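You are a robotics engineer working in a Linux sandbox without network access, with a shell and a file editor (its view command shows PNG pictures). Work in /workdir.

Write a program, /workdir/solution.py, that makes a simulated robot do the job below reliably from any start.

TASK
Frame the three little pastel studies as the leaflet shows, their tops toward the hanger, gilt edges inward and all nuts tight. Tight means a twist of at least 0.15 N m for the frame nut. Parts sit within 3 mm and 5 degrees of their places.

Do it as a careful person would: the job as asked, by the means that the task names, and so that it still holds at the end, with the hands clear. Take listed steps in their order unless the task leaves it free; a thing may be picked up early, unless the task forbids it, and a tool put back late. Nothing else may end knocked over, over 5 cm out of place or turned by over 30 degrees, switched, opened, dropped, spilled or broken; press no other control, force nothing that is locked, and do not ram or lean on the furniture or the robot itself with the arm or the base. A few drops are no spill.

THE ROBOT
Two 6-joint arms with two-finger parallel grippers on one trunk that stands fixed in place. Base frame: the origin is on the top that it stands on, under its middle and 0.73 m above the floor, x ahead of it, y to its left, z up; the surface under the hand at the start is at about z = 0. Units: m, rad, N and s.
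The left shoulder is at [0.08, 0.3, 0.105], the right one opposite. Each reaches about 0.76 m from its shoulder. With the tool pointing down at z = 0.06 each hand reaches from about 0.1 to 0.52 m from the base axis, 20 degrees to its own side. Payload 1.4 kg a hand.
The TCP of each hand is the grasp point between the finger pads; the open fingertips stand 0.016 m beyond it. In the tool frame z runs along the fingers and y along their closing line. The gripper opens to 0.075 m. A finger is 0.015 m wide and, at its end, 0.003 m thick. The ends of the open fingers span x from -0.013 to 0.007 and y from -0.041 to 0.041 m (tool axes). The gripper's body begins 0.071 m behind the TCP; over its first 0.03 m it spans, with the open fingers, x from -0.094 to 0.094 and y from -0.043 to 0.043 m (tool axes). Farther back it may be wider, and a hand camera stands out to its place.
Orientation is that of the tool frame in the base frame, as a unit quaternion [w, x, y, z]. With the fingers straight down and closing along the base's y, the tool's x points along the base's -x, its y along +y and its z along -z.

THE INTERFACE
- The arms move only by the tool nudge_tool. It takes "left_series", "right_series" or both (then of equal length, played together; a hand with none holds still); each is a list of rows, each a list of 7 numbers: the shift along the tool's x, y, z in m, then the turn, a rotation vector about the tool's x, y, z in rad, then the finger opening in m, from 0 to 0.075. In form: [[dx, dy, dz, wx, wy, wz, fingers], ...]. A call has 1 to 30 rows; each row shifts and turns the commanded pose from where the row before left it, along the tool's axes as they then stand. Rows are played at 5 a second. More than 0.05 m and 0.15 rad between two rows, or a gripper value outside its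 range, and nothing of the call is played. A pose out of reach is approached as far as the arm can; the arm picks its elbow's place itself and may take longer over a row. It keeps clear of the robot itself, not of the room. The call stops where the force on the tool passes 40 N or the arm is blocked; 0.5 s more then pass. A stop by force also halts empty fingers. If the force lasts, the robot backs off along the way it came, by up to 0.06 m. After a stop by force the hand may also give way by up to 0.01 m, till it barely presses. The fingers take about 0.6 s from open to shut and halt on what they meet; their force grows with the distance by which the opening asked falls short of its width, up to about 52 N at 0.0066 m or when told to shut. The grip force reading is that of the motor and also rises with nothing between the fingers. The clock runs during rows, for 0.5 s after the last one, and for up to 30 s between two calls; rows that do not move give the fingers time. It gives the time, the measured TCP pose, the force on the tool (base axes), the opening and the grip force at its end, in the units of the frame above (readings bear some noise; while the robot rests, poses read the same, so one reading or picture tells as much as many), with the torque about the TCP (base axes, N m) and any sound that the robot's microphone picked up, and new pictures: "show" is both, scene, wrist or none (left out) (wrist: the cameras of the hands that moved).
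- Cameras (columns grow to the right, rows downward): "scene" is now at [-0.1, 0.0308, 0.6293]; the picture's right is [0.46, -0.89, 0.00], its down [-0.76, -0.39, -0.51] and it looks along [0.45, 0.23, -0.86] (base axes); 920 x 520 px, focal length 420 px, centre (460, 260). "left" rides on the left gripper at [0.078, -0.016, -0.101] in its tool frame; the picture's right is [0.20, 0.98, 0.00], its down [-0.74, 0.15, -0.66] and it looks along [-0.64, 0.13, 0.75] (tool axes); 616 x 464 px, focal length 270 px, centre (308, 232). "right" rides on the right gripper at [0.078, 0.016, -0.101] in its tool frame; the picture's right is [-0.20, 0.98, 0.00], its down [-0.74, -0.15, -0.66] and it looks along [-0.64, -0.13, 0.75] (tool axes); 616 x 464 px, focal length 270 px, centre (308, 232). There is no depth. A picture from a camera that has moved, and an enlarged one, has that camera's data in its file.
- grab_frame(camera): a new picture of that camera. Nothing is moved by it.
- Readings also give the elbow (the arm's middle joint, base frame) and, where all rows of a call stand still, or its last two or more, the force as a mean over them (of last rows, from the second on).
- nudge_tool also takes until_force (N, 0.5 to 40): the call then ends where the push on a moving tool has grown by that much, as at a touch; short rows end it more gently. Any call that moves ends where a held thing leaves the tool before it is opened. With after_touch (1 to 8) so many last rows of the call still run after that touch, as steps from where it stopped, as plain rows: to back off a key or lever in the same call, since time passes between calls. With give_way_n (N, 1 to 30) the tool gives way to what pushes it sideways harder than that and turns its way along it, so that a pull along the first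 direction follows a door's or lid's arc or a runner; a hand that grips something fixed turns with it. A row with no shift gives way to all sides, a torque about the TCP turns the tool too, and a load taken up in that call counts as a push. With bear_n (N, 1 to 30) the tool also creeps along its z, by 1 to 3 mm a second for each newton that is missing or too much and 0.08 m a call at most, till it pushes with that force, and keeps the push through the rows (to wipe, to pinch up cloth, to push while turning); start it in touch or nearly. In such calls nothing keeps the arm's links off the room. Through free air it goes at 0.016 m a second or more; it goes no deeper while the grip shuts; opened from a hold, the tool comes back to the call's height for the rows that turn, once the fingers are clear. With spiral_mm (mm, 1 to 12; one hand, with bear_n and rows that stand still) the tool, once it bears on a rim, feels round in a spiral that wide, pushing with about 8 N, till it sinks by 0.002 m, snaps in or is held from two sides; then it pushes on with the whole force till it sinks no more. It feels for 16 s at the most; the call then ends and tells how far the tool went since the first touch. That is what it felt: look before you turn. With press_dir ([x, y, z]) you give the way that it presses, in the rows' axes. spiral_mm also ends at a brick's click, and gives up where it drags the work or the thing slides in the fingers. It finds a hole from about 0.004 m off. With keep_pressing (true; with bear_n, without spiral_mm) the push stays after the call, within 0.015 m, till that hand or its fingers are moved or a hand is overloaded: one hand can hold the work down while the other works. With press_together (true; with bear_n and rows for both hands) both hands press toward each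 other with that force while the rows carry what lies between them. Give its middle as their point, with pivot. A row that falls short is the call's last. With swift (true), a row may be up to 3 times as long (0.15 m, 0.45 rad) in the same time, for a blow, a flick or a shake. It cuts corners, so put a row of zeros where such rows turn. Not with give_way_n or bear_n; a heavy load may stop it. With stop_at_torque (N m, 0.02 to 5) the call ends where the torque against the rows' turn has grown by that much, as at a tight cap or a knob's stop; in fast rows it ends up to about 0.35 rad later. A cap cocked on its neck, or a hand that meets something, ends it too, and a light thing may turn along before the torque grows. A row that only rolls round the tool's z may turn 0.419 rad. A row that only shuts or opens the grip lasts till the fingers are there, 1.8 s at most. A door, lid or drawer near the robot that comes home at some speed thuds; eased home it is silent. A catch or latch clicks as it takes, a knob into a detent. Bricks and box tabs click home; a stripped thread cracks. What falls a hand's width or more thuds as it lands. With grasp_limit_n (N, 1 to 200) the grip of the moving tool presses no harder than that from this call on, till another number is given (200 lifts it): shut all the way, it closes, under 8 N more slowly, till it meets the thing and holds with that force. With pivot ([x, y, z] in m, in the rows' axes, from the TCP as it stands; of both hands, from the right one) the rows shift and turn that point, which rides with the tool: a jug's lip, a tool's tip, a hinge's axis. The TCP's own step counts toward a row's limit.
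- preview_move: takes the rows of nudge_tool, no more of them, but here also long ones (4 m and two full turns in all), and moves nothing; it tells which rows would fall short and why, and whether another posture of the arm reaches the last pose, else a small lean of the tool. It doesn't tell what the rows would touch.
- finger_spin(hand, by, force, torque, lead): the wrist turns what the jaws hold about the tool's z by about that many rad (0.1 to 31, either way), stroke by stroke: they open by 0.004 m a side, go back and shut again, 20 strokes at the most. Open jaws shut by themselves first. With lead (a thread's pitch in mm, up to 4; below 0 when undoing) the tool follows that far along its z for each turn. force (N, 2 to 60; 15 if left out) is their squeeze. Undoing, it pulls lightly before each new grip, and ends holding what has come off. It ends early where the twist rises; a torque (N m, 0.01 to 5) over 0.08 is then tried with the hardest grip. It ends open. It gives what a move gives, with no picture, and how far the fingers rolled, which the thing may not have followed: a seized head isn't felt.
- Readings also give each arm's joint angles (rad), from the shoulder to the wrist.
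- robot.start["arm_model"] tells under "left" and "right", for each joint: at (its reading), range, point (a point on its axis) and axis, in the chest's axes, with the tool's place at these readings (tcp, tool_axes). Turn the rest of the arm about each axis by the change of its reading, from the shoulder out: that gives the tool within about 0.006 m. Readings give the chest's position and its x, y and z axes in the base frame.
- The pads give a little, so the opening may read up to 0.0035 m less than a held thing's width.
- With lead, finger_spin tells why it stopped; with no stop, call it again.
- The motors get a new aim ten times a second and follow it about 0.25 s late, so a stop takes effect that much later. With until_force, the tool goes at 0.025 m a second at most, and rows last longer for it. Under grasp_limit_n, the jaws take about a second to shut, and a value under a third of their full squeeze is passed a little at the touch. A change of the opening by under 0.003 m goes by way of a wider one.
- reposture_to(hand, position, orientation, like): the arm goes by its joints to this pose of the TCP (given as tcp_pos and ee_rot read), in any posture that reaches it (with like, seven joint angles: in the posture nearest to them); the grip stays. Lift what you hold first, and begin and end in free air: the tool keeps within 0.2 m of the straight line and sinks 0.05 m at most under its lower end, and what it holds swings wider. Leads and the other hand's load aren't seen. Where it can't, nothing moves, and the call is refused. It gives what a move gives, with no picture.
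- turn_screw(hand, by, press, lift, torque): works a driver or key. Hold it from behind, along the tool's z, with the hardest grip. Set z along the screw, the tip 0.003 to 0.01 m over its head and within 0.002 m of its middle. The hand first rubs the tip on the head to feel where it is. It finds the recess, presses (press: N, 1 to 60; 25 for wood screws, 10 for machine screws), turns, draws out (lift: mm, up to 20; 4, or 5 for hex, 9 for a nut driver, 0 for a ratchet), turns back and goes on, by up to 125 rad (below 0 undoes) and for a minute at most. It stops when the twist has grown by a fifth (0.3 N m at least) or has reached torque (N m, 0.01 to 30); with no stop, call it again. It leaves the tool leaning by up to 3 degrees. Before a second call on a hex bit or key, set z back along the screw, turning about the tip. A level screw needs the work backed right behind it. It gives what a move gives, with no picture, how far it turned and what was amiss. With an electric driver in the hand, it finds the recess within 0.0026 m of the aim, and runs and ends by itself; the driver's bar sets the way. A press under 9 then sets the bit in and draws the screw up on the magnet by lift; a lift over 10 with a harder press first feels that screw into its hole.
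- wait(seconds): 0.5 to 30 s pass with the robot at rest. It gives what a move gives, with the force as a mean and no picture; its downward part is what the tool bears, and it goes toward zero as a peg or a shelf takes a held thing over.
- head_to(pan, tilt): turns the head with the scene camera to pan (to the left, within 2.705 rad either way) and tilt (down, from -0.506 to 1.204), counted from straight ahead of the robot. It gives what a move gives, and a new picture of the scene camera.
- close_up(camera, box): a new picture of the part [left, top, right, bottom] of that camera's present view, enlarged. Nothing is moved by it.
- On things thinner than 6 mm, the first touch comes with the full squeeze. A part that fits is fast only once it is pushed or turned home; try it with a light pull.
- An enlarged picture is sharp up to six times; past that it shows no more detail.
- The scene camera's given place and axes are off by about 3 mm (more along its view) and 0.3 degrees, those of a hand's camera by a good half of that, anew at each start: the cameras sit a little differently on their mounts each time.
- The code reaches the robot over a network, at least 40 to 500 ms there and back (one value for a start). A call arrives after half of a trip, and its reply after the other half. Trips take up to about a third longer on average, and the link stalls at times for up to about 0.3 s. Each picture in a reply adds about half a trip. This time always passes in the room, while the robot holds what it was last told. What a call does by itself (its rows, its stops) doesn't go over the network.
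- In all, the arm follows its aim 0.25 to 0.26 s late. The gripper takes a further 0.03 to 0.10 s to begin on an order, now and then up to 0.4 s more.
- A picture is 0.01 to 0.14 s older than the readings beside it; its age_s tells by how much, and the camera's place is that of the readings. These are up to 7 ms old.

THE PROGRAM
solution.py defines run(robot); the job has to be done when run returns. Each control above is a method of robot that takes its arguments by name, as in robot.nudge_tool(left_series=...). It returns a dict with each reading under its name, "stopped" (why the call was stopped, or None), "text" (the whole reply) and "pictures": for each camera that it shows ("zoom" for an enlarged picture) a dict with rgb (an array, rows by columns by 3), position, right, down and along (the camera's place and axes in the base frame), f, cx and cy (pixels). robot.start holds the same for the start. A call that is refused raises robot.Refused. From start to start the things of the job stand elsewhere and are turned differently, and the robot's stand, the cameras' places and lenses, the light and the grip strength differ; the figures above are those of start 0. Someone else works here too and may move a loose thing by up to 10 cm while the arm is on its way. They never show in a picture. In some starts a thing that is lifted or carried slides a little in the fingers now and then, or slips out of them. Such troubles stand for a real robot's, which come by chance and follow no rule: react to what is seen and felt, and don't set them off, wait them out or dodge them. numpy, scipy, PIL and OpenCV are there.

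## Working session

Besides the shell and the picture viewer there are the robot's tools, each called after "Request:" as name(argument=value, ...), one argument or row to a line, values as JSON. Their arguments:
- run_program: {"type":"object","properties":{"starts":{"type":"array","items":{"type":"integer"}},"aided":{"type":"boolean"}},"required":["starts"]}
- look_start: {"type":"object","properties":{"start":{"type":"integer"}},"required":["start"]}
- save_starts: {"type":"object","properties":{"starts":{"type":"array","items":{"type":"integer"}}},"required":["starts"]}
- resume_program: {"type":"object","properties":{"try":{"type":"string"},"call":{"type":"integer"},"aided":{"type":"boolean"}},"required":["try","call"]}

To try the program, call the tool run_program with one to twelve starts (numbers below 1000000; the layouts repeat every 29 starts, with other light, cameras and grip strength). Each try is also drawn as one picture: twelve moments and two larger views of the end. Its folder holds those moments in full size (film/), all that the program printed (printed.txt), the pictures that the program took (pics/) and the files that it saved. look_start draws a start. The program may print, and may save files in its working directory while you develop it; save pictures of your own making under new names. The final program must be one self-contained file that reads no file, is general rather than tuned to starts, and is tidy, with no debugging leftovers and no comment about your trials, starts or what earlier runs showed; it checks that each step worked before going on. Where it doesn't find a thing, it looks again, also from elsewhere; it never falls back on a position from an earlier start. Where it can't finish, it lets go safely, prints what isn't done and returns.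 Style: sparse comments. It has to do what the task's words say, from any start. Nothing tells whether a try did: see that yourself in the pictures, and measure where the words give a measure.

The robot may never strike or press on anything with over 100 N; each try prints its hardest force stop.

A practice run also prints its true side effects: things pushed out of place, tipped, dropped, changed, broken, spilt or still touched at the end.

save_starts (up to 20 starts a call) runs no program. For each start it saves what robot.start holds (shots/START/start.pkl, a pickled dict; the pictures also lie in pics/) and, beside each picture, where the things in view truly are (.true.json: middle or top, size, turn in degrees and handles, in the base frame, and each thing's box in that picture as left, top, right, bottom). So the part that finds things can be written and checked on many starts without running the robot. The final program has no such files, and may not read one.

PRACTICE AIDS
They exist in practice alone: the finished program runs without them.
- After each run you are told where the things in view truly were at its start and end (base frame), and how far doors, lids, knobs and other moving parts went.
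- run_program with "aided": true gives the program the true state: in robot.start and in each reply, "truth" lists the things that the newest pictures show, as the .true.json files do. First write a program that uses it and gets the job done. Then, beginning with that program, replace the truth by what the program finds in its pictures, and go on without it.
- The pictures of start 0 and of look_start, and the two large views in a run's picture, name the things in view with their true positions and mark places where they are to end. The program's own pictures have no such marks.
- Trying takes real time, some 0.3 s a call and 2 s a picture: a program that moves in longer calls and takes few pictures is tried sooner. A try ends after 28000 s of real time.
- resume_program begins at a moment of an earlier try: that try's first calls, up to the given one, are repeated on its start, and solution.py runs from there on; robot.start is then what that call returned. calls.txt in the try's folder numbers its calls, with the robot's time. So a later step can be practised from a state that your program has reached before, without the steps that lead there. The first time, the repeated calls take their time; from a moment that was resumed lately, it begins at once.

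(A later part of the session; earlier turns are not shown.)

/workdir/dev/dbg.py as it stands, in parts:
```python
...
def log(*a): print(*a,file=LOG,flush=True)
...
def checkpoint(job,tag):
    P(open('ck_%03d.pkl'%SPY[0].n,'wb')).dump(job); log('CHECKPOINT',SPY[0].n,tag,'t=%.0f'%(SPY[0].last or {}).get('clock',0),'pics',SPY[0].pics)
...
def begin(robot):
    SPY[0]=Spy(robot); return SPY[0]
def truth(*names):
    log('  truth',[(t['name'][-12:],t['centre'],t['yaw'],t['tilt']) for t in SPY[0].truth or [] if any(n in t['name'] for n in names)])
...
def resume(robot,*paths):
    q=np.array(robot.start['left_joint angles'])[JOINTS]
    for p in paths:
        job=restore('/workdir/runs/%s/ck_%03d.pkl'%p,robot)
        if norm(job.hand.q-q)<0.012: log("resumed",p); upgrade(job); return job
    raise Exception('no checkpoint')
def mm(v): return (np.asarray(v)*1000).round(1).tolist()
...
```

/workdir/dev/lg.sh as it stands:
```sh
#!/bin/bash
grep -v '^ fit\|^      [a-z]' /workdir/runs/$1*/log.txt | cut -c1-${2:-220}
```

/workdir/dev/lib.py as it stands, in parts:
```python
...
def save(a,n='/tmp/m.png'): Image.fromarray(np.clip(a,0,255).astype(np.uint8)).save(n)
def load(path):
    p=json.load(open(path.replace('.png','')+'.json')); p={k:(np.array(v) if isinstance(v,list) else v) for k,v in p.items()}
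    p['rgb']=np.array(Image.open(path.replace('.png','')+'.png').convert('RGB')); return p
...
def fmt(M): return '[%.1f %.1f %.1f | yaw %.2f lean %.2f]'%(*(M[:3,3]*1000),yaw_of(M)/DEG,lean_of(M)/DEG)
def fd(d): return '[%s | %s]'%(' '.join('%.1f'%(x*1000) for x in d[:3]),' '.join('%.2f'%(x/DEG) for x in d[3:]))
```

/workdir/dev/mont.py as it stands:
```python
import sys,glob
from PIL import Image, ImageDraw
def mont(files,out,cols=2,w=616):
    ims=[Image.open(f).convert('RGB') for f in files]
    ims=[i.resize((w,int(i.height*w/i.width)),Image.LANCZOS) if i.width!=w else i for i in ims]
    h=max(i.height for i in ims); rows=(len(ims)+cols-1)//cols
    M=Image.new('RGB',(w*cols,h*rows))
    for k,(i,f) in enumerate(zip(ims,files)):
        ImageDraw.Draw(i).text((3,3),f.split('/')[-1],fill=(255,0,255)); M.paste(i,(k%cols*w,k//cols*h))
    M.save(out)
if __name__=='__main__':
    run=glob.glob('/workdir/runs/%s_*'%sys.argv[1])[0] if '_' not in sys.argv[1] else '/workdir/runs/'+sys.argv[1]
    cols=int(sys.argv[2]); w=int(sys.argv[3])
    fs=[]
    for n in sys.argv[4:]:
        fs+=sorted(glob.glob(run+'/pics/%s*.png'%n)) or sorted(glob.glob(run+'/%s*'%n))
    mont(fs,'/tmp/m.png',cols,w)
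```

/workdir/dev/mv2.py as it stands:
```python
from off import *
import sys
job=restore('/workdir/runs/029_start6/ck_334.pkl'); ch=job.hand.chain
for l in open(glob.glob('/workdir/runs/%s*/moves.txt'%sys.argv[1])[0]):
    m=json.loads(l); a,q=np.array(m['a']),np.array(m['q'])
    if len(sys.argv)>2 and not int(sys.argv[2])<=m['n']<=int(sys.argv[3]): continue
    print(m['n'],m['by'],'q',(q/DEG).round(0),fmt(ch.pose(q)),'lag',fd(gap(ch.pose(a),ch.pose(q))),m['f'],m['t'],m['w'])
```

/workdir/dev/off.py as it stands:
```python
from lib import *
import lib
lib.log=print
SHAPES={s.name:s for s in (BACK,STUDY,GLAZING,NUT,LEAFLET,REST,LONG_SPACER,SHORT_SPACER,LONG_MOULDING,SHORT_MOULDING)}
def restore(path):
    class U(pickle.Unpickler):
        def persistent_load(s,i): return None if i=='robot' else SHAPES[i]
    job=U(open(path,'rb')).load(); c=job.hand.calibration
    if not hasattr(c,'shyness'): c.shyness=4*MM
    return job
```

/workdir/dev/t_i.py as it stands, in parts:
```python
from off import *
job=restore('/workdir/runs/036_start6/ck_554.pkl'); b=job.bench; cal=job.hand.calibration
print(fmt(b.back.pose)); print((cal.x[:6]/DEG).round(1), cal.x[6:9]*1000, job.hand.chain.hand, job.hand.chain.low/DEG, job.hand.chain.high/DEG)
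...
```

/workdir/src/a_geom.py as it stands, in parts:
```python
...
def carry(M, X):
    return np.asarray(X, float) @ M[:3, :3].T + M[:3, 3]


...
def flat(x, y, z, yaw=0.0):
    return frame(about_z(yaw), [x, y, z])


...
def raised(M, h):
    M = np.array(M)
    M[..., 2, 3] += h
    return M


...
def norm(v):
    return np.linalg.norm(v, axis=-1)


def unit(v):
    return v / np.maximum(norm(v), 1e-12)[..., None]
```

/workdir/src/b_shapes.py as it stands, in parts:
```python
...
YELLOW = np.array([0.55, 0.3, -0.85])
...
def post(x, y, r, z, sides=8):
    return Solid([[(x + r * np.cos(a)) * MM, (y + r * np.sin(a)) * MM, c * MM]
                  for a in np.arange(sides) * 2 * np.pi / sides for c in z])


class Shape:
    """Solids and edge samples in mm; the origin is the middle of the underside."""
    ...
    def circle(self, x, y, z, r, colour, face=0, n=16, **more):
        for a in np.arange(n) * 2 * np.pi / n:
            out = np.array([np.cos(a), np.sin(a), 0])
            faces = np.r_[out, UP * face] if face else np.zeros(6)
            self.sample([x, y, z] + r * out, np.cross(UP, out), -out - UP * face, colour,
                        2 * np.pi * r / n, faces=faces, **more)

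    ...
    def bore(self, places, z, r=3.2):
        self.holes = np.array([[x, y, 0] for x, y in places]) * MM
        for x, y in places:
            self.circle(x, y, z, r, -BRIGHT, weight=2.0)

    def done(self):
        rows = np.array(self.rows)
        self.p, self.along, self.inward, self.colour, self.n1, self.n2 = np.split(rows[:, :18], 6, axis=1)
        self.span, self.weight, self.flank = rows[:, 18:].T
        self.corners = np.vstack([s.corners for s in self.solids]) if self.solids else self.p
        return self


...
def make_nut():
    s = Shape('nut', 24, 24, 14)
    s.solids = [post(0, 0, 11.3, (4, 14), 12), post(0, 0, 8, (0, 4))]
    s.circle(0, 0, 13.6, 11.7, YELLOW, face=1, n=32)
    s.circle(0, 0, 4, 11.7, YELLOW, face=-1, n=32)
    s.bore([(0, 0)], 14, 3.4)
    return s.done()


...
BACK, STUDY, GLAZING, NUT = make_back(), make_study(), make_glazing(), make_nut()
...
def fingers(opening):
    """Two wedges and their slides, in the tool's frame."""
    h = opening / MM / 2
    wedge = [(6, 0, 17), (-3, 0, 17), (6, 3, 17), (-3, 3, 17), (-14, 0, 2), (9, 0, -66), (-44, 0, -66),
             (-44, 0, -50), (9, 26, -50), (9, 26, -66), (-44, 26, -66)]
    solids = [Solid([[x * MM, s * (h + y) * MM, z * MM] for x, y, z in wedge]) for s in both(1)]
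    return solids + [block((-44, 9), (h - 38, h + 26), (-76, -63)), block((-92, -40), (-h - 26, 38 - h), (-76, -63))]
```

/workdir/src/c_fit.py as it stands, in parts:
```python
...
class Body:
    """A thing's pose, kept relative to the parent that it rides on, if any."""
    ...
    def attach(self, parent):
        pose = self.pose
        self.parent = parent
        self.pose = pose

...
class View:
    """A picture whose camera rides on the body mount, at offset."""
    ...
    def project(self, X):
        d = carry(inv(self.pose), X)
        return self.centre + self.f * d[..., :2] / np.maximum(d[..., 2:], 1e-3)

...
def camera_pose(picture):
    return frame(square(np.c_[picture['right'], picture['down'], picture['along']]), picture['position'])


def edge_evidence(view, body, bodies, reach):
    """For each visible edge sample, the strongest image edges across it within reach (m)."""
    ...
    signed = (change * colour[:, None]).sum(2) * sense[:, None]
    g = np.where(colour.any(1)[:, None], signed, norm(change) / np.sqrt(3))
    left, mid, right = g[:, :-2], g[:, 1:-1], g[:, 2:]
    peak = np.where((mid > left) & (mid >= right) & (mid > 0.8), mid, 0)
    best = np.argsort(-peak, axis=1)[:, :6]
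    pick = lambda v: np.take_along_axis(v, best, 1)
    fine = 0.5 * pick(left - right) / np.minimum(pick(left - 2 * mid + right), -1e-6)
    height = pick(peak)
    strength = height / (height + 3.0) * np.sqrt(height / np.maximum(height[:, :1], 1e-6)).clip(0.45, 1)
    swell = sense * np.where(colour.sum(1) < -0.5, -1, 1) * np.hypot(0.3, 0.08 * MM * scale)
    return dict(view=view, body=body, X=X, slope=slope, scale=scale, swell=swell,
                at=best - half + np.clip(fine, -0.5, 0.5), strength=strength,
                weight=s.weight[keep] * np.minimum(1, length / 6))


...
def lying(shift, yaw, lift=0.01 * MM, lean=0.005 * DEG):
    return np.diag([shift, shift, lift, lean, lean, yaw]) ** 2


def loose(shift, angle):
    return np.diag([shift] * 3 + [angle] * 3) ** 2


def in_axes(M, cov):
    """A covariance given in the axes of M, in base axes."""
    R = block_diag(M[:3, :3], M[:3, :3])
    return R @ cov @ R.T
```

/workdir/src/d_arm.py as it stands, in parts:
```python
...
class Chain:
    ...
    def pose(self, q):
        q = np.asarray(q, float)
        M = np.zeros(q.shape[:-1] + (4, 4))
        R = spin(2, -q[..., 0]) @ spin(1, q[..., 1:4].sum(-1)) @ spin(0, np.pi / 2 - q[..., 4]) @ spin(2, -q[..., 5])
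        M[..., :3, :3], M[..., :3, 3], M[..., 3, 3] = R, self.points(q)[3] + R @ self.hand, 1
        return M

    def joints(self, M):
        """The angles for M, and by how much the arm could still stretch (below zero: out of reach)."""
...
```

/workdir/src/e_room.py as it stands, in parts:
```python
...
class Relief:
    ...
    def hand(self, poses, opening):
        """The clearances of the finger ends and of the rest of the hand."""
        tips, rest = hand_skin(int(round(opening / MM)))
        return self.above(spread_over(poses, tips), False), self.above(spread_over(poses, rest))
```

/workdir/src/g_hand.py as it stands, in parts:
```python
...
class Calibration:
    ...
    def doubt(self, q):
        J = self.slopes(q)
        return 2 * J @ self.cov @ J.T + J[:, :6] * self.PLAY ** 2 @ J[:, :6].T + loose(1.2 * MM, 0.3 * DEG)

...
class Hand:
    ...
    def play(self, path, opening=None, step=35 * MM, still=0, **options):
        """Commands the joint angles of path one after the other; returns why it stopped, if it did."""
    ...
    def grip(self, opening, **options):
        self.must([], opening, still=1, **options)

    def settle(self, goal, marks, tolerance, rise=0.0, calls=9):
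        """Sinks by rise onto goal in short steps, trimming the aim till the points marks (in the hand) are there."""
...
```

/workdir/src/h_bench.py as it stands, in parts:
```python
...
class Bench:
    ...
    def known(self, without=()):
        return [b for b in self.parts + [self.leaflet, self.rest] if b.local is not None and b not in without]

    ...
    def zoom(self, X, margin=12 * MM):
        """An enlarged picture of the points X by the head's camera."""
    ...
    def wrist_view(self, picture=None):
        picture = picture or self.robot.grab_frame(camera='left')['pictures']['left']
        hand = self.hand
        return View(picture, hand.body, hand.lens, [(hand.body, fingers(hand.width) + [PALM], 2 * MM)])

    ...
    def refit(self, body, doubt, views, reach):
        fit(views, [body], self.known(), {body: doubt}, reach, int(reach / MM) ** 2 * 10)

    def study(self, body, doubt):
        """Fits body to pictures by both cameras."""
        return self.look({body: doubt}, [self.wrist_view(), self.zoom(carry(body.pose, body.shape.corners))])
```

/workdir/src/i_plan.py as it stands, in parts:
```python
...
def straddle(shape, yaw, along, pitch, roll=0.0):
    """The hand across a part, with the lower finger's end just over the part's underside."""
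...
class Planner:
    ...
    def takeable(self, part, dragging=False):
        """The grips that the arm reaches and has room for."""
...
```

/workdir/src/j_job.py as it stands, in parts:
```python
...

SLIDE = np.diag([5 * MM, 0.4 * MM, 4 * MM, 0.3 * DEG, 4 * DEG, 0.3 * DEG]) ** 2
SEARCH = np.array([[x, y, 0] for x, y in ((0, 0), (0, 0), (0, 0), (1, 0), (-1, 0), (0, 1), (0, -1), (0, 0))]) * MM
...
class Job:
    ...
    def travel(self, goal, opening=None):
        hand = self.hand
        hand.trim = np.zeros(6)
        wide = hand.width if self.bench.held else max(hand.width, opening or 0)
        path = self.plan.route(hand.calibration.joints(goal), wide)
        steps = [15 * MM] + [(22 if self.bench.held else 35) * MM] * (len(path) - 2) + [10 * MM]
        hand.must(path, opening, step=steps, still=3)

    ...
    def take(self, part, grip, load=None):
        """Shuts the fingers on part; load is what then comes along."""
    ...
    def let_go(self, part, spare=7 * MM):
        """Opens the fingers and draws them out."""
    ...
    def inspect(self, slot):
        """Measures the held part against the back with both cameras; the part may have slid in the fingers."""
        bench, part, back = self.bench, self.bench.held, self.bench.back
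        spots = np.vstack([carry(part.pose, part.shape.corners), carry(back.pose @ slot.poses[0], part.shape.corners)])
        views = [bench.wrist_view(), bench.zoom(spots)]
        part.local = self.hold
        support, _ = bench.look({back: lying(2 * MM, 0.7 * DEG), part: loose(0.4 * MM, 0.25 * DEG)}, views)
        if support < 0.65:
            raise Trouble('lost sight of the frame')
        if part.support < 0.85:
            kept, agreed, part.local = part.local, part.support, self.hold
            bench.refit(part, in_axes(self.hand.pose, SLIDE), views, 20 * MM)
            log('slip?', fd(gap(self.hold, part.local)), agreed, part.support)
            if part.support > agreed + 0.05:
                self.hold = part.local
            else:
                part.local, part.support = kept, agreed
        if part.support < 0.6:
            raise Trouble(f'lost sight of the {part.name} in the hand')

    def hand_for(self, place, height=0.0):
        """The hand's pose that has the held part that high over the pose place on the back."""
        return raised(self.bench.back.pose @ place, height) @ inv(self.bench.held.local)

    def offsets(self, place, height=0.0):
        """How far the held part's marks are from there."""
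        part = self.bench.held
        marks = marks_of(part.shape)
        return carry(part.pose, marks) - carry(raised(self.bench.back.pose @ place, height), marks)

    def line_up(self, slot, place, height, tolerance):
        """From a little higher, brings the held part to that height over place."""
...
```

View /tmp/m.png

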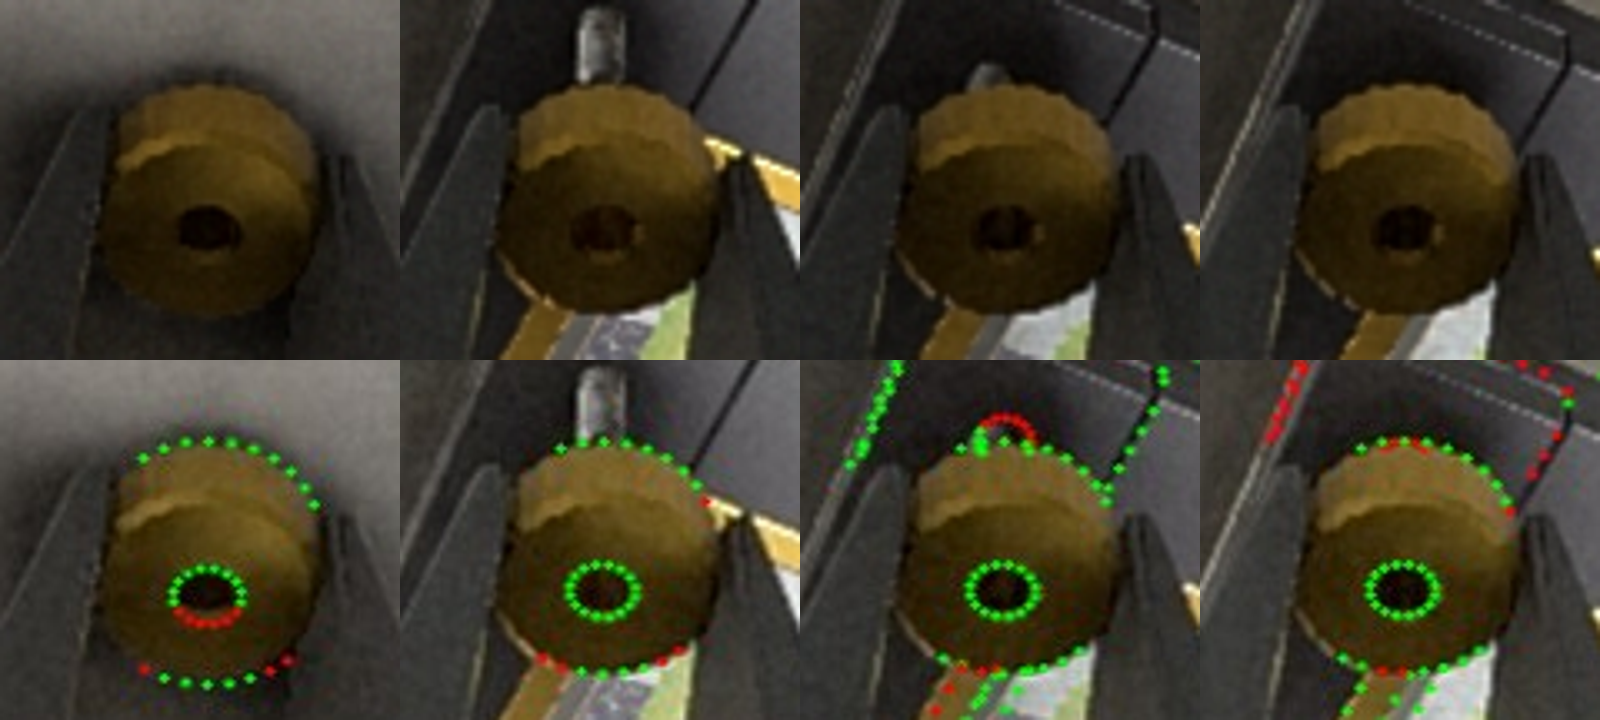

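```bash
cd /workdir; cat > dev/t_nut.py <<'EOF'
from off import *
job=restore('/workdir/runs/036_start6/ck_554.pkl'); b=job.bench; h=b.hand; cal=h.calibration
def posed(path,width):
    pic=load(path); q0=h.chain.joints(camera_pose(pic)@inv(h.lens))[0]
    mount=Body(None,cal.pose(q0),'hand')
    v=View(pic,mount,h.lens,[(mount,fingers(width)+[PALM],2*MM)])
    ps=[p for p in b.known([b.leaflet]) if p.shape is not NUT]
    fit([v],ps,b.known(),{mount:cal.doubt(q0)},15*MM,2000)
    return v
V=[posed('/workdir/runs/037_start6/pics/%s_left.png'%n,w) for n,w in (('609',.042),('615',.0224),('619',.0224))]
def nut(r1,z1,r2,z2,rh):
    s = Shape('nut', 24, 24, 14)
    s.solids = [post(0, 0, 10.5, (4.5, 13), 12), post(0, 0, 8, (0, 4))]
    s.circle(0, 0, z1, r1, YELLOW, face=1, n=32)
    s.circle(0, 0, z2, r2, YELLOW, face=-1, n=32)
    s.bore([(0, 0)], 14, rh)
    return s.done()
cases=[(V[0],-4),(V[1],-4),(V[0],-3),(V[1],-3),(V[2],-3)]
def resid(s):
    out=[]
    for v,k in cases:
        n=Body(s,b.parts[k].pose.copy(),'nut'); others=[p for p in b.known() if p is not b.parts[k]]
        fit([v],[n],others+[n],{n:lying(2*MM,0.1*DEG)},5*MM,0)
        e=edge_evidence(v,n,others+[n],2*MM)
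        X=carry(inv(n.pose),e['X']); k=(e['strength']*np.exp(-0.5*(e['at']/2.5)**2)).argmax(1); at=e['at'][np.arange(len(k)),k]
        outw=unit(X*[1,1,0]); sl=(e['slope']*outw).sum(1); dr=at/sl*1000
        r=norm(X[:,:2]); g=[r<5e-3,(r>5e-3)&(X[:,2]>.01),(r>5e-3)&(X[:,2]<.01)]
        out.append([np.median(dr[m]) if m.any() else np.nan for m in g]+[n.support,*n.pose[:2,3]*1000])
    return np.array(out)
for p in ((11.7,13.6,11.7,4,3.4),(11.3,13.6,11.7,4,2.9),(11.0,13.6,11.5,4,2.9)):
    print(p); print(resid(nut(*p)).round(2))
EOF
cd dev; python3 t_nut.py
```

```text
(11.7, 13.6, 11.7, 4, 3.4)
[[ -0.64  -0.64  -0.7    0.8  290.36 323.44]
 [ -0.28  -1.46  -0.52   0.68 291.76 321.22]
 [ -1.15  -0.94  -0.87   0.81 346.17 321.24]
 [ -0.14  -0.05  -0.77   0.88 346.33 319.15]
 [ -0.23  -0.89  -1.02   0.97 346.27 321.51]]
(11.3, 13.6, 11.7, 4, 2.9)
[[ -0.12  -0.14  -0.87   0.93 290.12 323.51]
 [  0.05  -0.22  -1.24   0.81 290.91 321.19]
 [ -0.51  -0.33  -0.98   0.91 346.   321.33]
 [ -0.08  -0.08  -0.84   0.9  346.51 319.59]
 [  0.29  -0.58  -0.93   0.99 346.31 321.61]]
(11.0, 13.6, 11.5, 4, 2.9)
[[ -0.11  -0.06  -0.54   0.93 290.34 323.67]
 [  0.18  -0.33  -0.69   0.93 291.33 321.23]
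 [ -0.46  -0.12  -0.73   0.93 346.1  321.38]
 [ -0.1    0.02  -0.63   0.94 346.64 319.73]
 [  0.31  -0.26  -0.69   1.   346.32 321.66]]
```

```bash
cd /workdir; python3 - <<'EOF'
from PIL import Image
ims=[Image.open('runs/037_start6/pics/644_left.png').crop((250,150,350,240)).resize((700,630),Image.BICUBIC), Image.open('runs/037_start6/pics/624_zoom.png').crop((380,170,540,320)).resize((672,630),Image.BICUBIC)]
M=Image.new('RGB',(1400,630))
for k,i in enumerate(ims): M.paste(i,(k*700,0))
M.save('/tmp/m.png')
EOF
```

```text
(no output)
```

View /tmp/m.png

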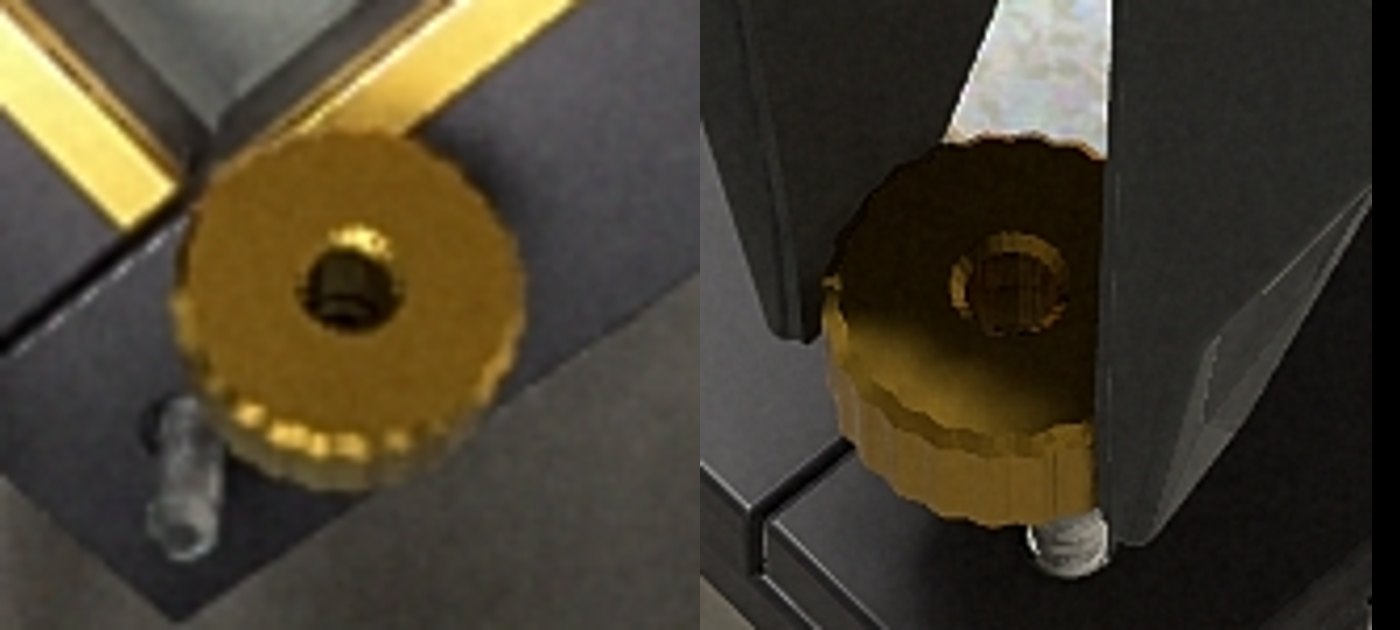

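```bash
cd /workdir; python3 - <<'EOF'
import re
p='src/b_shapes.py'; s=open(p).read()
s=s.replace("""    s.solids = [post(0, 0, 11.3, (4, 14), 12), post(0, 0, 8, (0, 4))]
    s.circle(0, 0, 13.6, 11.7, YELLOW, face=1, n=32)
    s.circle(0, 0, 4, 11.7, YELLOW, face=-1, n=32)
    s.bore([(0, 0)], 14, 3.4)""","""    s.solids = [post(0, 0, 11.3, (5, 13.4), 12), post(0, 0, 8, (0, 5))]
    s.circle(0, 0, 13.1, 11.4, YELLOW, face=1, n=32)
    s.circle(0, 0, 4.9, 11.4, YELLOW, face=-1, n=32)
    s.bore([(0, 0)], 13.6, 2.8)""")
open(p,'w').write(s)
p='src/j_job.py'; s=open(p).read()
s=s.replace("SLIDE = np.diag([5 * MM, 0.4 * MM, 4 * MM, 0.3 * DEG, 4 * DEG, 0.3 * DEG]) ** 2","SLIDE = np.diag([1.5 * MM, 0.4 * MM, 1 * MM, 0.3 * DEG, 4 * DEG, 0.3 * DEG]) ** 2\nSAG = np.diag([0, 0, 4 * MM, 0, 0, 0]) ** 2")
s=s.replace("""            bench.refit(part, in_axes(self.hand.pose, SLIDE), views, 20 * MM)
            log('slip?', fd(gap(self.hold, part.local)), agreed, part.support)
            if part.support > agreed + 0.05:""","""            before = views[0].project(carry(part.pose, part.shape.corners))
            bench.refit(part, in_axes(self.hand.pose, SLIDE) + SAG, views, 20 * MM)
            pixels = norm(views[0].project(carry(part.pose, part.shape.corners)) - before).max()
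            log('slip?', fd(gap(self.hold, part.local)), agreed, part.support, pixels)
            if part.support > agreed + 0.05 and pixels > 2.5:""")
open(p,'w').write(s)
EOF
cd dev; sed -i 's/^for p in ((11.7.*/for p in ((11.4,13.1,11.4,4.9,2.8),):/' t_nut.py; python3 t_nut.py; cd ..
cat > solution.py <<'EOF'
import sys; sys.path.insert(0,'/workdir/dev')
from dbg import *
def run(robot):
    robot=begin(robot)
    job=resume(robot,('036_start6',554))
    b=job.bench; hand=job.hand; plan=job.plan
    part=b.parts[-4]; slot=job.slots[-3]
    o=plan.takeable(part); g=o[int(np.argmin(o.costs))]
    job.take(part,g)
    hand.go([raised(hand.pose, 12 * MM)], step=8 * MM)
    want=flat(*(b.back.pose@slot.poses[0])[:3,3])@straddle(NUT,40*DEG,0,0)
    place=inv(b.back.pose)@want@inv(g.held)
    job.travel(job.hand_for(place, slot.entry + 12 * MM))
    job.inspect(slot)
    job.line_up(slot, place, slot.entry + 3 * MM, 0.5 * MM)
    truth('nut','back')
    job.slot,job.pl,job.part=slot,place,part
    checkpoint(job,'over')
    for d in (3,7,11):
        hand.go([job.hand_for(place, slot.entry - d*MM)], step=2.5 * MM)
        log('   read', mm(job.offsets(place, slot.entry)),hand.force,hand.torque)
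        job.inspect(slot)
        log('   seen', mm(job.offsets(place, slot.entry)))
        truth('nut')
        checkpoint(job,'down %d'%d)
    for k in range(3):
        hand.go([job.hand_for(place@flat(0,0,0,-a*DEG), slot.entry - 8*MM) for a in np.arange(60*k+15,60*k+61,15)])
        log('   read', mm(job.offsets(place, slot.entry)),hand.force,hand.torque)
        job.inspect(slot)
        log('   seen', mm(job.offsets(place, slot.entry)))
        truth('nut','back')
    checkpoint(job,'turned')
    hand.go([raised(hand.pose,1*MM)])
    job.let_go(part)
    b.study(part,loose(2*MM,1*DEG))
    log(fmt(inv(b.back.pose)@part.pose))
    truth('nut','back')
    checkpoint(job,'free')
EOF
```

```text
(11.4, 13.1, 11.4, 4.9, 2.8)
[[  0.01   0.04  -0.37   0.97 290.03 323.56]
 [  0.19  -0.06  -0.41   1.   291.05 321.14]
 [ -0.27   0.1   -0.32   0.97 345.76 321.37]
 [ -0.2    0.26  -0.11   1.   346.43 319.97]
 [  0.11   0.07  -0.18   1.   346.04 321.32]]
```

Request:
resume_program(
  try="036_start6",
  call=554,
  aided=true,
)

```text
start 6: the program ran to its end; ended at 748 s after 55 calls; force stops 0; side effects: none; picture: runs/038_start6/film.png
truly, at the start (base frame, m): frame back middle [0.519, 0.138, 0.039], turned 178.0 degrees; little hill study middle [0.412, 0.295, 0.017], turned 178.0 degrees; little birch study middle [0.568, 0.289, 0.017], turned 178.0 degrees; little pear study middle [0.49, 0.292, 0.017], turned 178.0 degrees; long spacer middle [0.755, 0.298, 0.018], turned 178.0 degrees; short spacer middle [0.224, 0.08, 0.018], turned -92.0 degrees; long moulding middle [0.339, 0.141, 0.016], turned -92.0 degrees; short moulding middle [0.231, 0.25, 0.016], turned -92.0 degrees; long spacer middle [0.753, 0.25, 0.018], turned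 178.0 degrees; short spacer middle [0.169, 0.082, 0.018], turned -92.0 degrees; long moulding middle [0.283, 0.143, 0.016], turned -92.0 degrees; short moulding middle [0.176, 0.252, 0.016], turned -92.0 degrees; glazing sheet middle [0.765, 0.025, 0.036], turned -92.0 degrees; frame nut middle [0.766, 0.2, 0.016], turned 178.0 degrees; frame nut middle [0.706, 0.202, 0.016], turned 178.0 degrees; frame nut middle [0.345, 0.316, 0.016], turned 178.0 degrees
truly, at the end (base frame, m): frame back middle [0.391, 0.168, 0.039], turned -123.0 degrees; little hill study middle [0.422, 0.236, 0.026], turned -124.0 degrees; little birch study middle [0.381, 0.174, 0.026], turned -124.0 degrees; little pear study middle [0.34, 0.114, 0.026], turned -123.0 degrees; long spacer middle [0.437, 0.137, 0.03], turned -124.0 degrees; short spacer middle [0.451, 0.279, 0.03], turned -34.0 degrees; long moulding middle [0.438, 0.137, 0.049], turned 57.0 degrees; short moulding middle [0.313, 0.07, 0.049], turned -33.0 degrees; long spacer middle [0.324, 0.212, 0.03], turned -123.0 degrees; short spacer middle [0.312, 0.07, 0.03], turned -33.0 degrees; long moulding middle [0.324, 0.212, 0.049], turned -123.0 degrees; short moulding middle [0.45, 0.279, 0.049], turned 146.0 degrees; glazing sheet middle [0.381, 0.175, 0.041], turned -123.0 degrees; frame nut middle [0.766, 0.2, 0.016], turned 178.0 degrees; frame nut middle [0.706, 0.202, 0.016], turned 178.0 degrees; frame nut middle [0.345, 0.316, 0.016], turned 178.0 degrees
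```

```bash
cd /workdir; dev/lg.sh 038 330 | sed "s/('frame nut', \[0.766, 0.2, 0.016\], 178.0, 0), ('frame nut', \[0.706, 0.202, 0.016\], 178.0, 0), ('frame nut', \[0.345, 0.316, 0.016\], 178.0, 0)//"; ls runs/038_start6/*.jpg | tr '\n' ' '
```

```text
resumed ('036_start6', 554)
around nut [0.6 -0.3 -0.4 | -0.36 -0.26 -0.07]
grip nut 0.0224 [0.6 -0.1 -0.4 | -0.26 -0.14 0.04]
slip? [-1.1 -0.1 1.5 | -0.01 0.30 0.00] 0.7376935205144546 0.7710538250285371 0.9191891671589848
lined up [[-1.4, -0.4, -0.8]]
slip? [-0.7 -0.2 0.7 | -0.02 -0.50 -0.00] 0.8024521460673324 0.7994724418484135 0.7013589174749647
lined up [[0.9, -1.5, 0.7]]
  truth [('frame back', [0.391, 0.168, 0.039], -123.0, 0), ]
CHECKPOINT 586 over t=729 pics 10
   read [[-1.0, 0.2, -1.1]] [-0.6  1.3 -0.1] [ 0.05 -0.1  -0.06]
   seen [[-0.8, 0.5, -1.3]]
  truth []
CHECKPOINT 589 down 3 t=0 pics 12
   read [[-0.4, 0.7, -5.1]] [ 1.  -1.8  0.6] [0.01 0.01 0.02]
   seen [[-0.7, 0.5, -4.8]]
  truth []
CHECKPOINT 592 down 7 t=0 pics 14
   read [[-1.3, 0.9, -7.7]] [ 1.1 -1.6  2. ] [ 0.3   0.19 -0.02]
   seen [[-0.7, -0.3, -7.7]]
  truth []
CHECKPOINT 595 down 11 t=0 pics 16
   read [[-3.1, 1.7, -7.8]] [-5.5  4.8 -2.8] [ 0.04 -0.13  0.15]
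   seen [[-1.1, -0.2, -7.8]]
  truth [('frame back', [0.39, 0.169, 0.039], -124.0, 0), ]
   read [[-1.1, -0.2, -7.0]] [ 4.  -4.3  2.5] [ 0.   -0.16  0.06]
   seen [[-0.7, 1.5, -7.5]]
  truth [('frame back', [0.391, 0.169, 0.039], -123.0, 0), ]
   read [[0.5, 0.5, -7.2]] [ 0.7  1.2 -2.7] [0.07 0.07 0.1 ]
   seen [[-0.7, -1.0, -9.6]]
  truth [('frame back', [0.391, 0.168, 0.039], -123.0, 0), ]
CHECKPOINT 604 turned t=0 pics 22
[-126.1 68.0 50.2 | yaw 163.58 lean 0.62]
  truth [('frame back', [0.391, 0.168, 0.039], -123.0, 0), ]
CHECKPOINT 609 free t=0 pics 24
runs/038_start6/f557_0.jpg runs/038_start6/f557_1.jpg runs/038_start6/f563_0.jpg runs/038_start6/f563_1.jpg runs/038_start6/f567_0.jpg runs/038_start6/f567_1.jpg runs/038_start6/f574_0.jpg runs/038_start6/f574_1.jpg runs/038_start6/f581_0.jpg runs/038_start6/f581_1.jpg runs/038_start6/f589_0.jpg runs/038_start6/f589_1.jpg runs/038_start6/f592_0.jpg runs/038_start6/f592_1.jpg runs/038_start6/f595_0.jpg runs/038_start6/f595_1.jpg runs/038_start6/f598_0.jpg runs/038_start6/f598_1.jpg runs/038_start6/f601_0.jpg runs/038_start6/f601_1.jpg runs/038_start6/f604_0.jpg runs/038_start6/f604_1.jpg runs/038_start6/f609_0.jpg runs/038_start6/f609_1.jpg 
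```

```bash
cd /workdir; python3 dev/mont.py 038 2 700 f595_0 f595_1 f604_0 f604_1 f609_0 f609_1; cd dev; python3 mv2.py 038 566 610 | cut -c1-190
```

```text
568 settle/line_up q [ 40.  -4. 113.  61.  91.  79.] [251.1 85.3 104.2 | yaw -107.33 lean 170.75] lag [1.2 1.6 0.7 | -0.20 -0.10 -0.03] [1.3, -0.7, 1.7] [0.07, 0.03, 0.02] 0.0224
569 settle/line_up q [ 40.  -3. 113.  61.  91.  79.] [250.7 85.0 101.9 | yaw -107.25 lean 170.87] lag [1.5 2.2 0.8 | -0.24 -0.07 -0.11] [-2.7, 2.6, -1.1] [0.08, 0.0, -0.08] 0.0224
570 settle/line_up q [ 41.  -3. 114.  61.  91.  79.] [249.3 84.0 101.3 | yaw -107.84 lean 170.98] lag [0.6 1.9 0.4 | -0.29 0.05 -0.11] [0.7, -0.2, 0.7] [0.06, 0.03, -0.03] 0.0224
571 settle/line_up q [ 41.  -3. 114.  61.  91.  79.] [249.5 84.3 101.3 | yaw -109.06 lean 170.99] lag [0.4 2.4 0.2 | -0.42 0.18 -0.15] [0.5, 1.4, -0.2] [0.03, 0.0, -0.03] 0.0224
572 settle/line_up q [ 41.  -3. 113.  61.  91.  79.] [248.5 82.8 101.3 | yaw -104.50 lean 170.94] lag [-0.8 1.2 0.1 | -0.25 0.04 -0.29] [0.6, -0.2, 0.1] [-0.02, 0.04, -0.01] 0.0224
575 settle/line_up q [ 41.  -3. 113.  61.  91.  79.] [248.5 82.8 101.2 | yaw -104.38 lean 170.94] lag [-1.8 1.0 -0.7 | -0.21 0.03 -0.22] [0.7, 0.1, 0.0] [0.01, 0.01, -0.03] 0.0224
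576 settle/line_up q [ 41.  -3. 114.  61.  91.  79.] [249.2 83.8 101.3 | yaw -106.02 lean 170.96] lag [-2.0 1.6 -1.1 | -0.26 0.10 -0.18] [0.5, -2.0, -1.2] [0.07, 0.02, 0.05] 0.0224
577 settle/line_up q [ 41.  -3. 114.  61.  91.  79.] [249.2 83.9 101.3 | yaw -106.14 lean 170.96] lag [-2.4 1.9 -1.6 | -0.29 0.14 -0.04] [-1.0, 0.1, -0.8] [-0.02, 0.05, 0.01] 0.0224
578 settle/line_up q [ 41.  -3. 113.  61.  91.  79.] [251.1 83.6 102.7 | yaw -106.14 lean 170.73] lag [-1.0 1.8 -0.6 | -0.44 -0.01 0.05] [-4.1, 1.9, -4.3] [-0.07, -0.1, 0.08] 0.0224
579 settle/line_up q [ 41.  -3. 113.  61.  91.  79.] [250.9 82.8 102.8 | yaw -106.42 lean 170.62] lag [-0.6 1.1 -0.2 | -0.62 -0.17 0.14] [-0.3, -0.9, -0.5] [-0.03, -0.05, 0.0] 0.0224
582 settle/line_up q [ 41.  -3. 113.  61.  91.  79.] [251.0 83.8 101.7 | yaw -106.05 lean 170.79] lag [-0.1 0.8 -0.7 | -0.53 -0.16 0.09] [0.9, -1.4, 0.3] [0.02, 0.01, 0.02] 0.0224
583 settle/line_up q [ 41.  -3. 113.  61.  91.  79.] [249.8 83.6 101.6 | yaw -104.08 lean 170.88] lag [-0.8 0.3 -1.0 | -0.35 -0.22 -0.11] [-4.0, 4.1, -4.4] [-0.12, -0.03, -0.08] 0.0224
584 settle/line_up q [ 41.  -3. 113.  61.  91.  79.] [250.3 83.7 101.5 | yaw -106.11 lean 170.79] lag [-0.5 -0.1 -1.3 | -0.44 -0.26 -0.09] [0.1, 0.3, -0.4] [-0.03, -0.02, 0.01] 0.0224
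585 settle/line_up q [ 41.  -3. 113.  61.  91.  79.] [250.4 83.9 101.6 | yaw -106.05 lean 170.79] lag [-0.3 -0.3 -1.5 | -0.44 -0.30 -0.06] [0.7, -0.8, 0.1] [0.0, -0.03, 0.06] 0.0224
586 settle/line_up q [ 41.  -3. 113.  61.  91.  79.] [249.8 84.0 102.1 | yaw -105.94 lean 170.90] lag [-0.8 -0.5 -1.2 | -0.38 -0.26 -0.11] [0.9, -0.6, -0.9] [-0.02, 0.0, 0.03] 0.0224
587 go/run q [ 41.  -3. 114.  60.  91.  79.] [249.2 84.6 97.8 | yaw -107.73 lean 170.98] lag [-1.6 -0.1 0.6 | -0.41 -0.12 -0.34] [-0.6, 1.3, -0.1] [0.05, -0.1, -0.06] 0.0224
590 go/run q [ 41.  -3. 115.  59.  91.  79.] [249.6 84.8 94.1 | yaw -107.91 lean 170.75] lag [-1.1 0.6 0.8 | -0.70 -0.44 -0.17] [1.0, -1.8, 0.6] [0.01, 0.01, 0.02] 0.0224
593 go/run q [ 41.  -3. 116.  58.  91.  79.] [249.1 85.2 91.1 | yaw -107.76 lean 170.87] lag [-1.9 0.7 2.1 | -0.57 -0.26 -0.27] [1.1, -1.6, 2.0] [0.3, 0.19, -0.02] 0.0224
596 go/run q [ 46.   4. 108.  59.  90.  25.] [246.5 83.8 86.7 | yaw -66.24 lean 171.60] lag [-3.4 1.6 -1.4 | -0.51 0.52 0.53] [-5.5, 4.8, -2.8] [0.04, -0.13, 0.15] 0.0224
599 go/run q [ 54.   5. 107.  60.  90. -27.] [243.9 78.1 88.2 | yaw -24.76 lean 171.66] lag [-1.4 -0.3 -0.6 | -0.56 0.39 0.39] [4.0, -4.3, 2.5] [0.0, -0.16, 0.06] 0.0224
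602 go/run q [ 60.  -3. 115.  59.  91. -82.] [241.2 75.0 93.3 | yaw 31.00 lean 171.69] lag [0.0 0.5 -0.6 | -0.50 -0.04 0.18] [0.7, 1.2, -2.7] [0.07, 0.07, 0.1] 0.0224
605 go/run q [ 60.  -3. 115.  60.  91. -82.] [241.6 75.4 93.3 | yaw 31.18 lean 171.74] lag [-0.3 0.2 -2.4 | -0.42 -0.09 0.02] [0.3, -0.9, -0.7] [0.05, -0.02, 0.06] 0.0224
606 grip/let_go q [ 60.  -3. 115.  60.  91. -82.] [241.8 75.5 94.0 | yaw 31.25 lean 171.80] lag [-0.1 0.3 -1.7 | -0.37 -0.06 0.02] [-1.0, 0.1, -1.4] [-0.07, -0.02, 0.03] 0.0315
607 go/let_go q [ 60.  -3. 108.  67.  91. -82.] [242.0 77.1 125.0 | yaw 31.95 lean 172.09] lag [-0.3 1.8 -2.3 | -0.24 0.02 0.01] [-1.2, 1.5, -3.9] [-0.08, -0.04, 0.04] 0.0315
```

View /tmp/m.png

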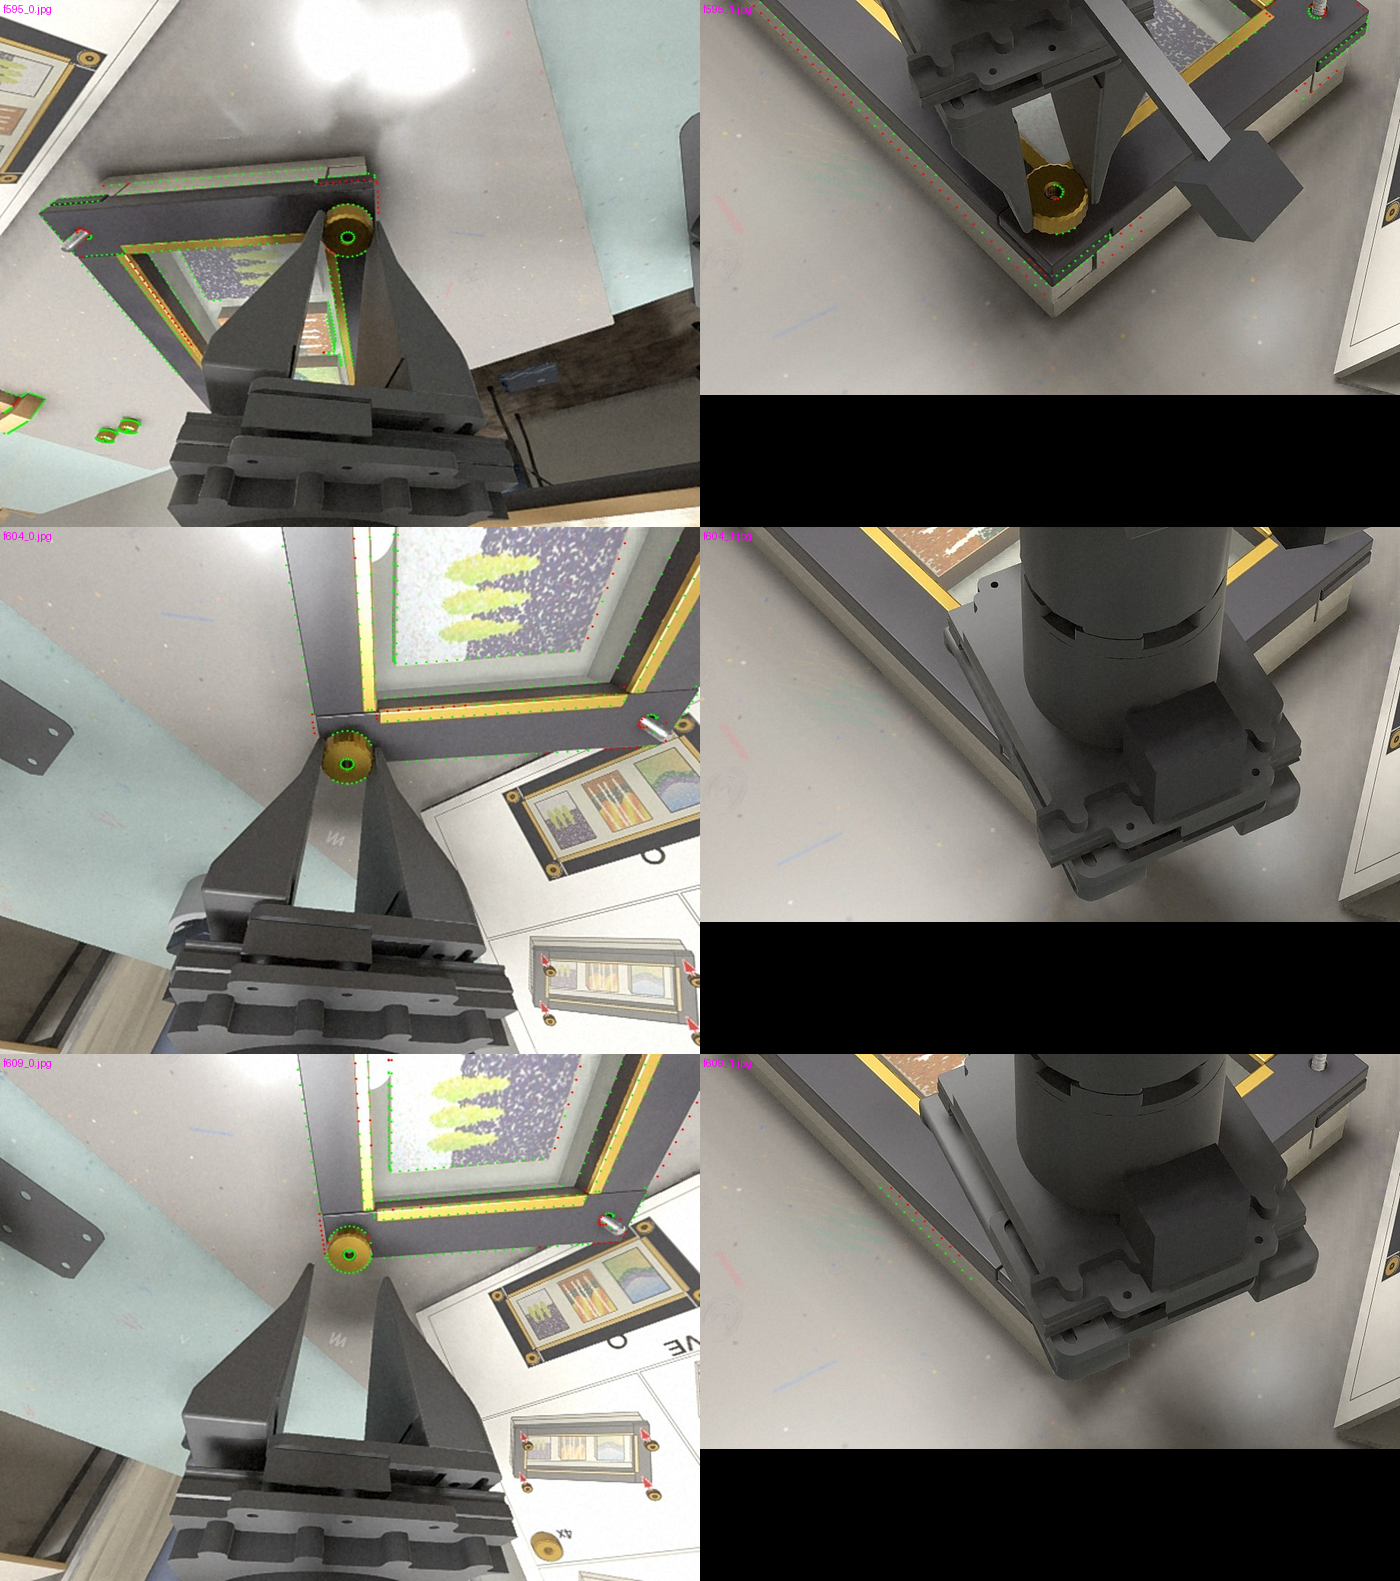

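```bash
cd /workdir; cat > solution.py <<'EOF'
import sys; sys.path.insert(0,'/workdir/dev')
from dbg import *
def run(robot):
    robot=begin(robot)
    job=resume(robot,('038_start6',604))
    b=job.bench; hand=job.hand; plan=job.plan
    part,slot,place=job.part,job.slot,job.pl
    hold=part.local
    part.attach(None); b.held=None
    part.pose=raised(b.back.pose@place,3*MM); part.attach(b.back)
    def at(a,h): return raised(b.back.pose@place@flat(0,0,0,-a*DEG),h)@inv(hold)
    for k in range(12):
        hand.grip(33*MM)
        hand.go([at(a,3*MM) for a in np.arange(160,-1,-20)],still=2)
        b.study(b.back,lying(2*MM,2*DEG))
        hand.settle(at(0,2*MM),PAD[None],1*MM,0,3)
        b.refit(part,loose(0.5*MM,0.3*DEG)+SAG,[b.wrist_view(),b.zoom(carry(part.pose,NUT.corners))],5*MM)
        log('stroke',k,'nut',fmt(part.local),'%.2f'%part.support,'back',fmt(b.back.pose))
        hand.grip(0)
        out=[]
        for j in range(3):
            stop=hand.play([hand.calibration.joints(at(a,1*MM)) for a in np.arange(60*j+20,60*j+61,20)],stop_at_torque=0.25)
            out.append((hand.torque[2],round(gap(at(60*j+60,1*MM),hand.pose)[5]/DEG,1),stop))
            if stop: break
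        log('   ',out,hand.width)
        truth('back')
        checkpoint(job,'stroke')
        if stop: break
EOF
```

```text
(no output)
```

Request:
resume_program(
  try="038_start6",
  call=604,
  aided=true,
)

```text
start 6: the program ran to its end; ended at 970 s after 137 calls; force stops 0; side effects: pf nut3 is still touched; picture: runs/039_start6/film.png
truly, at the start (base frame, m): frame back middle [0.519, 0.138, 0.039], turned 178.0 degrees; little hill study middle [0.412, 0.295, 0.017], turned 178.0 degrees; little birch study middle [0.568, 0.289, 0.017], turned 178.0 degrees; little pear study middle [0.49, 0.292, 0.017], turned 178.0 degrees; long spacer middle [0.755, 0.298, 0.018], turned 178.0 degrees; short spacer middle [0.224, 0.08, 0.018], turned -92.0 degrees; long moulding middle [0.339, 0.141, 0.016], turned -92.0 degrees; short moulding middle [0.231, 0.25, 0.016], turned -92.0 degrees; long spacer middle [0.753, 0.25, 0.018], turned 178.0 degrees; short spacer middle [0.169, 0.082, 0.018], turned -92.0 degrees; long moulding middle [0.283, 0.143, 0.016], turned -92.0 degrees; short moulding middle [0.176, 0.252, 0.016], turned -92.0 degrees; glazing sheet middle [0.765, 0.025, 0.036], turned -92.0 degrees; frame nut middle [0.766, 0.2, 0.016], turned 178.0 degrees; frame nut middle [0.706, 0.202, 0.016], turned 178.0 degrees; frame nut middle [0.345, 0.316, 0.016], turned 178.0 degrees
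truly, at the end (base frame, m): frame back middle [0.381, 0.171, 0.039], turned -127.0 degrees; little hill study middle [0.417, 0.236, 0.026], turned -128.0 degrees; little birch study middle [0.372, 0.178, 0.026], turned -127.0 degrees; little pear study middle [0.327, 0.12, 0.026], turned -127.0 degrees; long spacer middle [0.426, 0.137, 0.03], turned -128.0 degrees; short spacer middle [0.449, 0.277, 0.03], turned -38.0 degrees; long moulding middle [0.426, 0.137, 0.049], turned 53.0 degrees; short moulding middle [0.296, 0.079, 0.049], turned -38.0 degrees; long spacer middle [0.318, 0.22, 0.03], turned -127.0 degrees; short spacer middle [0.295, 0.079, 0.03], turned -37.0 degrees; long moulding middle [0.318, 0.22, 0.049], turned -127.0 degrees; short moulding middle [0.448, 0.278, 0.049], turned 142.0 degrees; glazing sheet middle [0.372, 0.179, 0.04], turned -127.0 degrees; frame nut middle [0.766, 0.2, 0.016], turned 178.0 degrees; frame nut middle [0.706, 0.202, 0.016], turned 178.0 degrees; frame nut middle [0.345, 0.316, 0.016], turned 178.0 degrees
```

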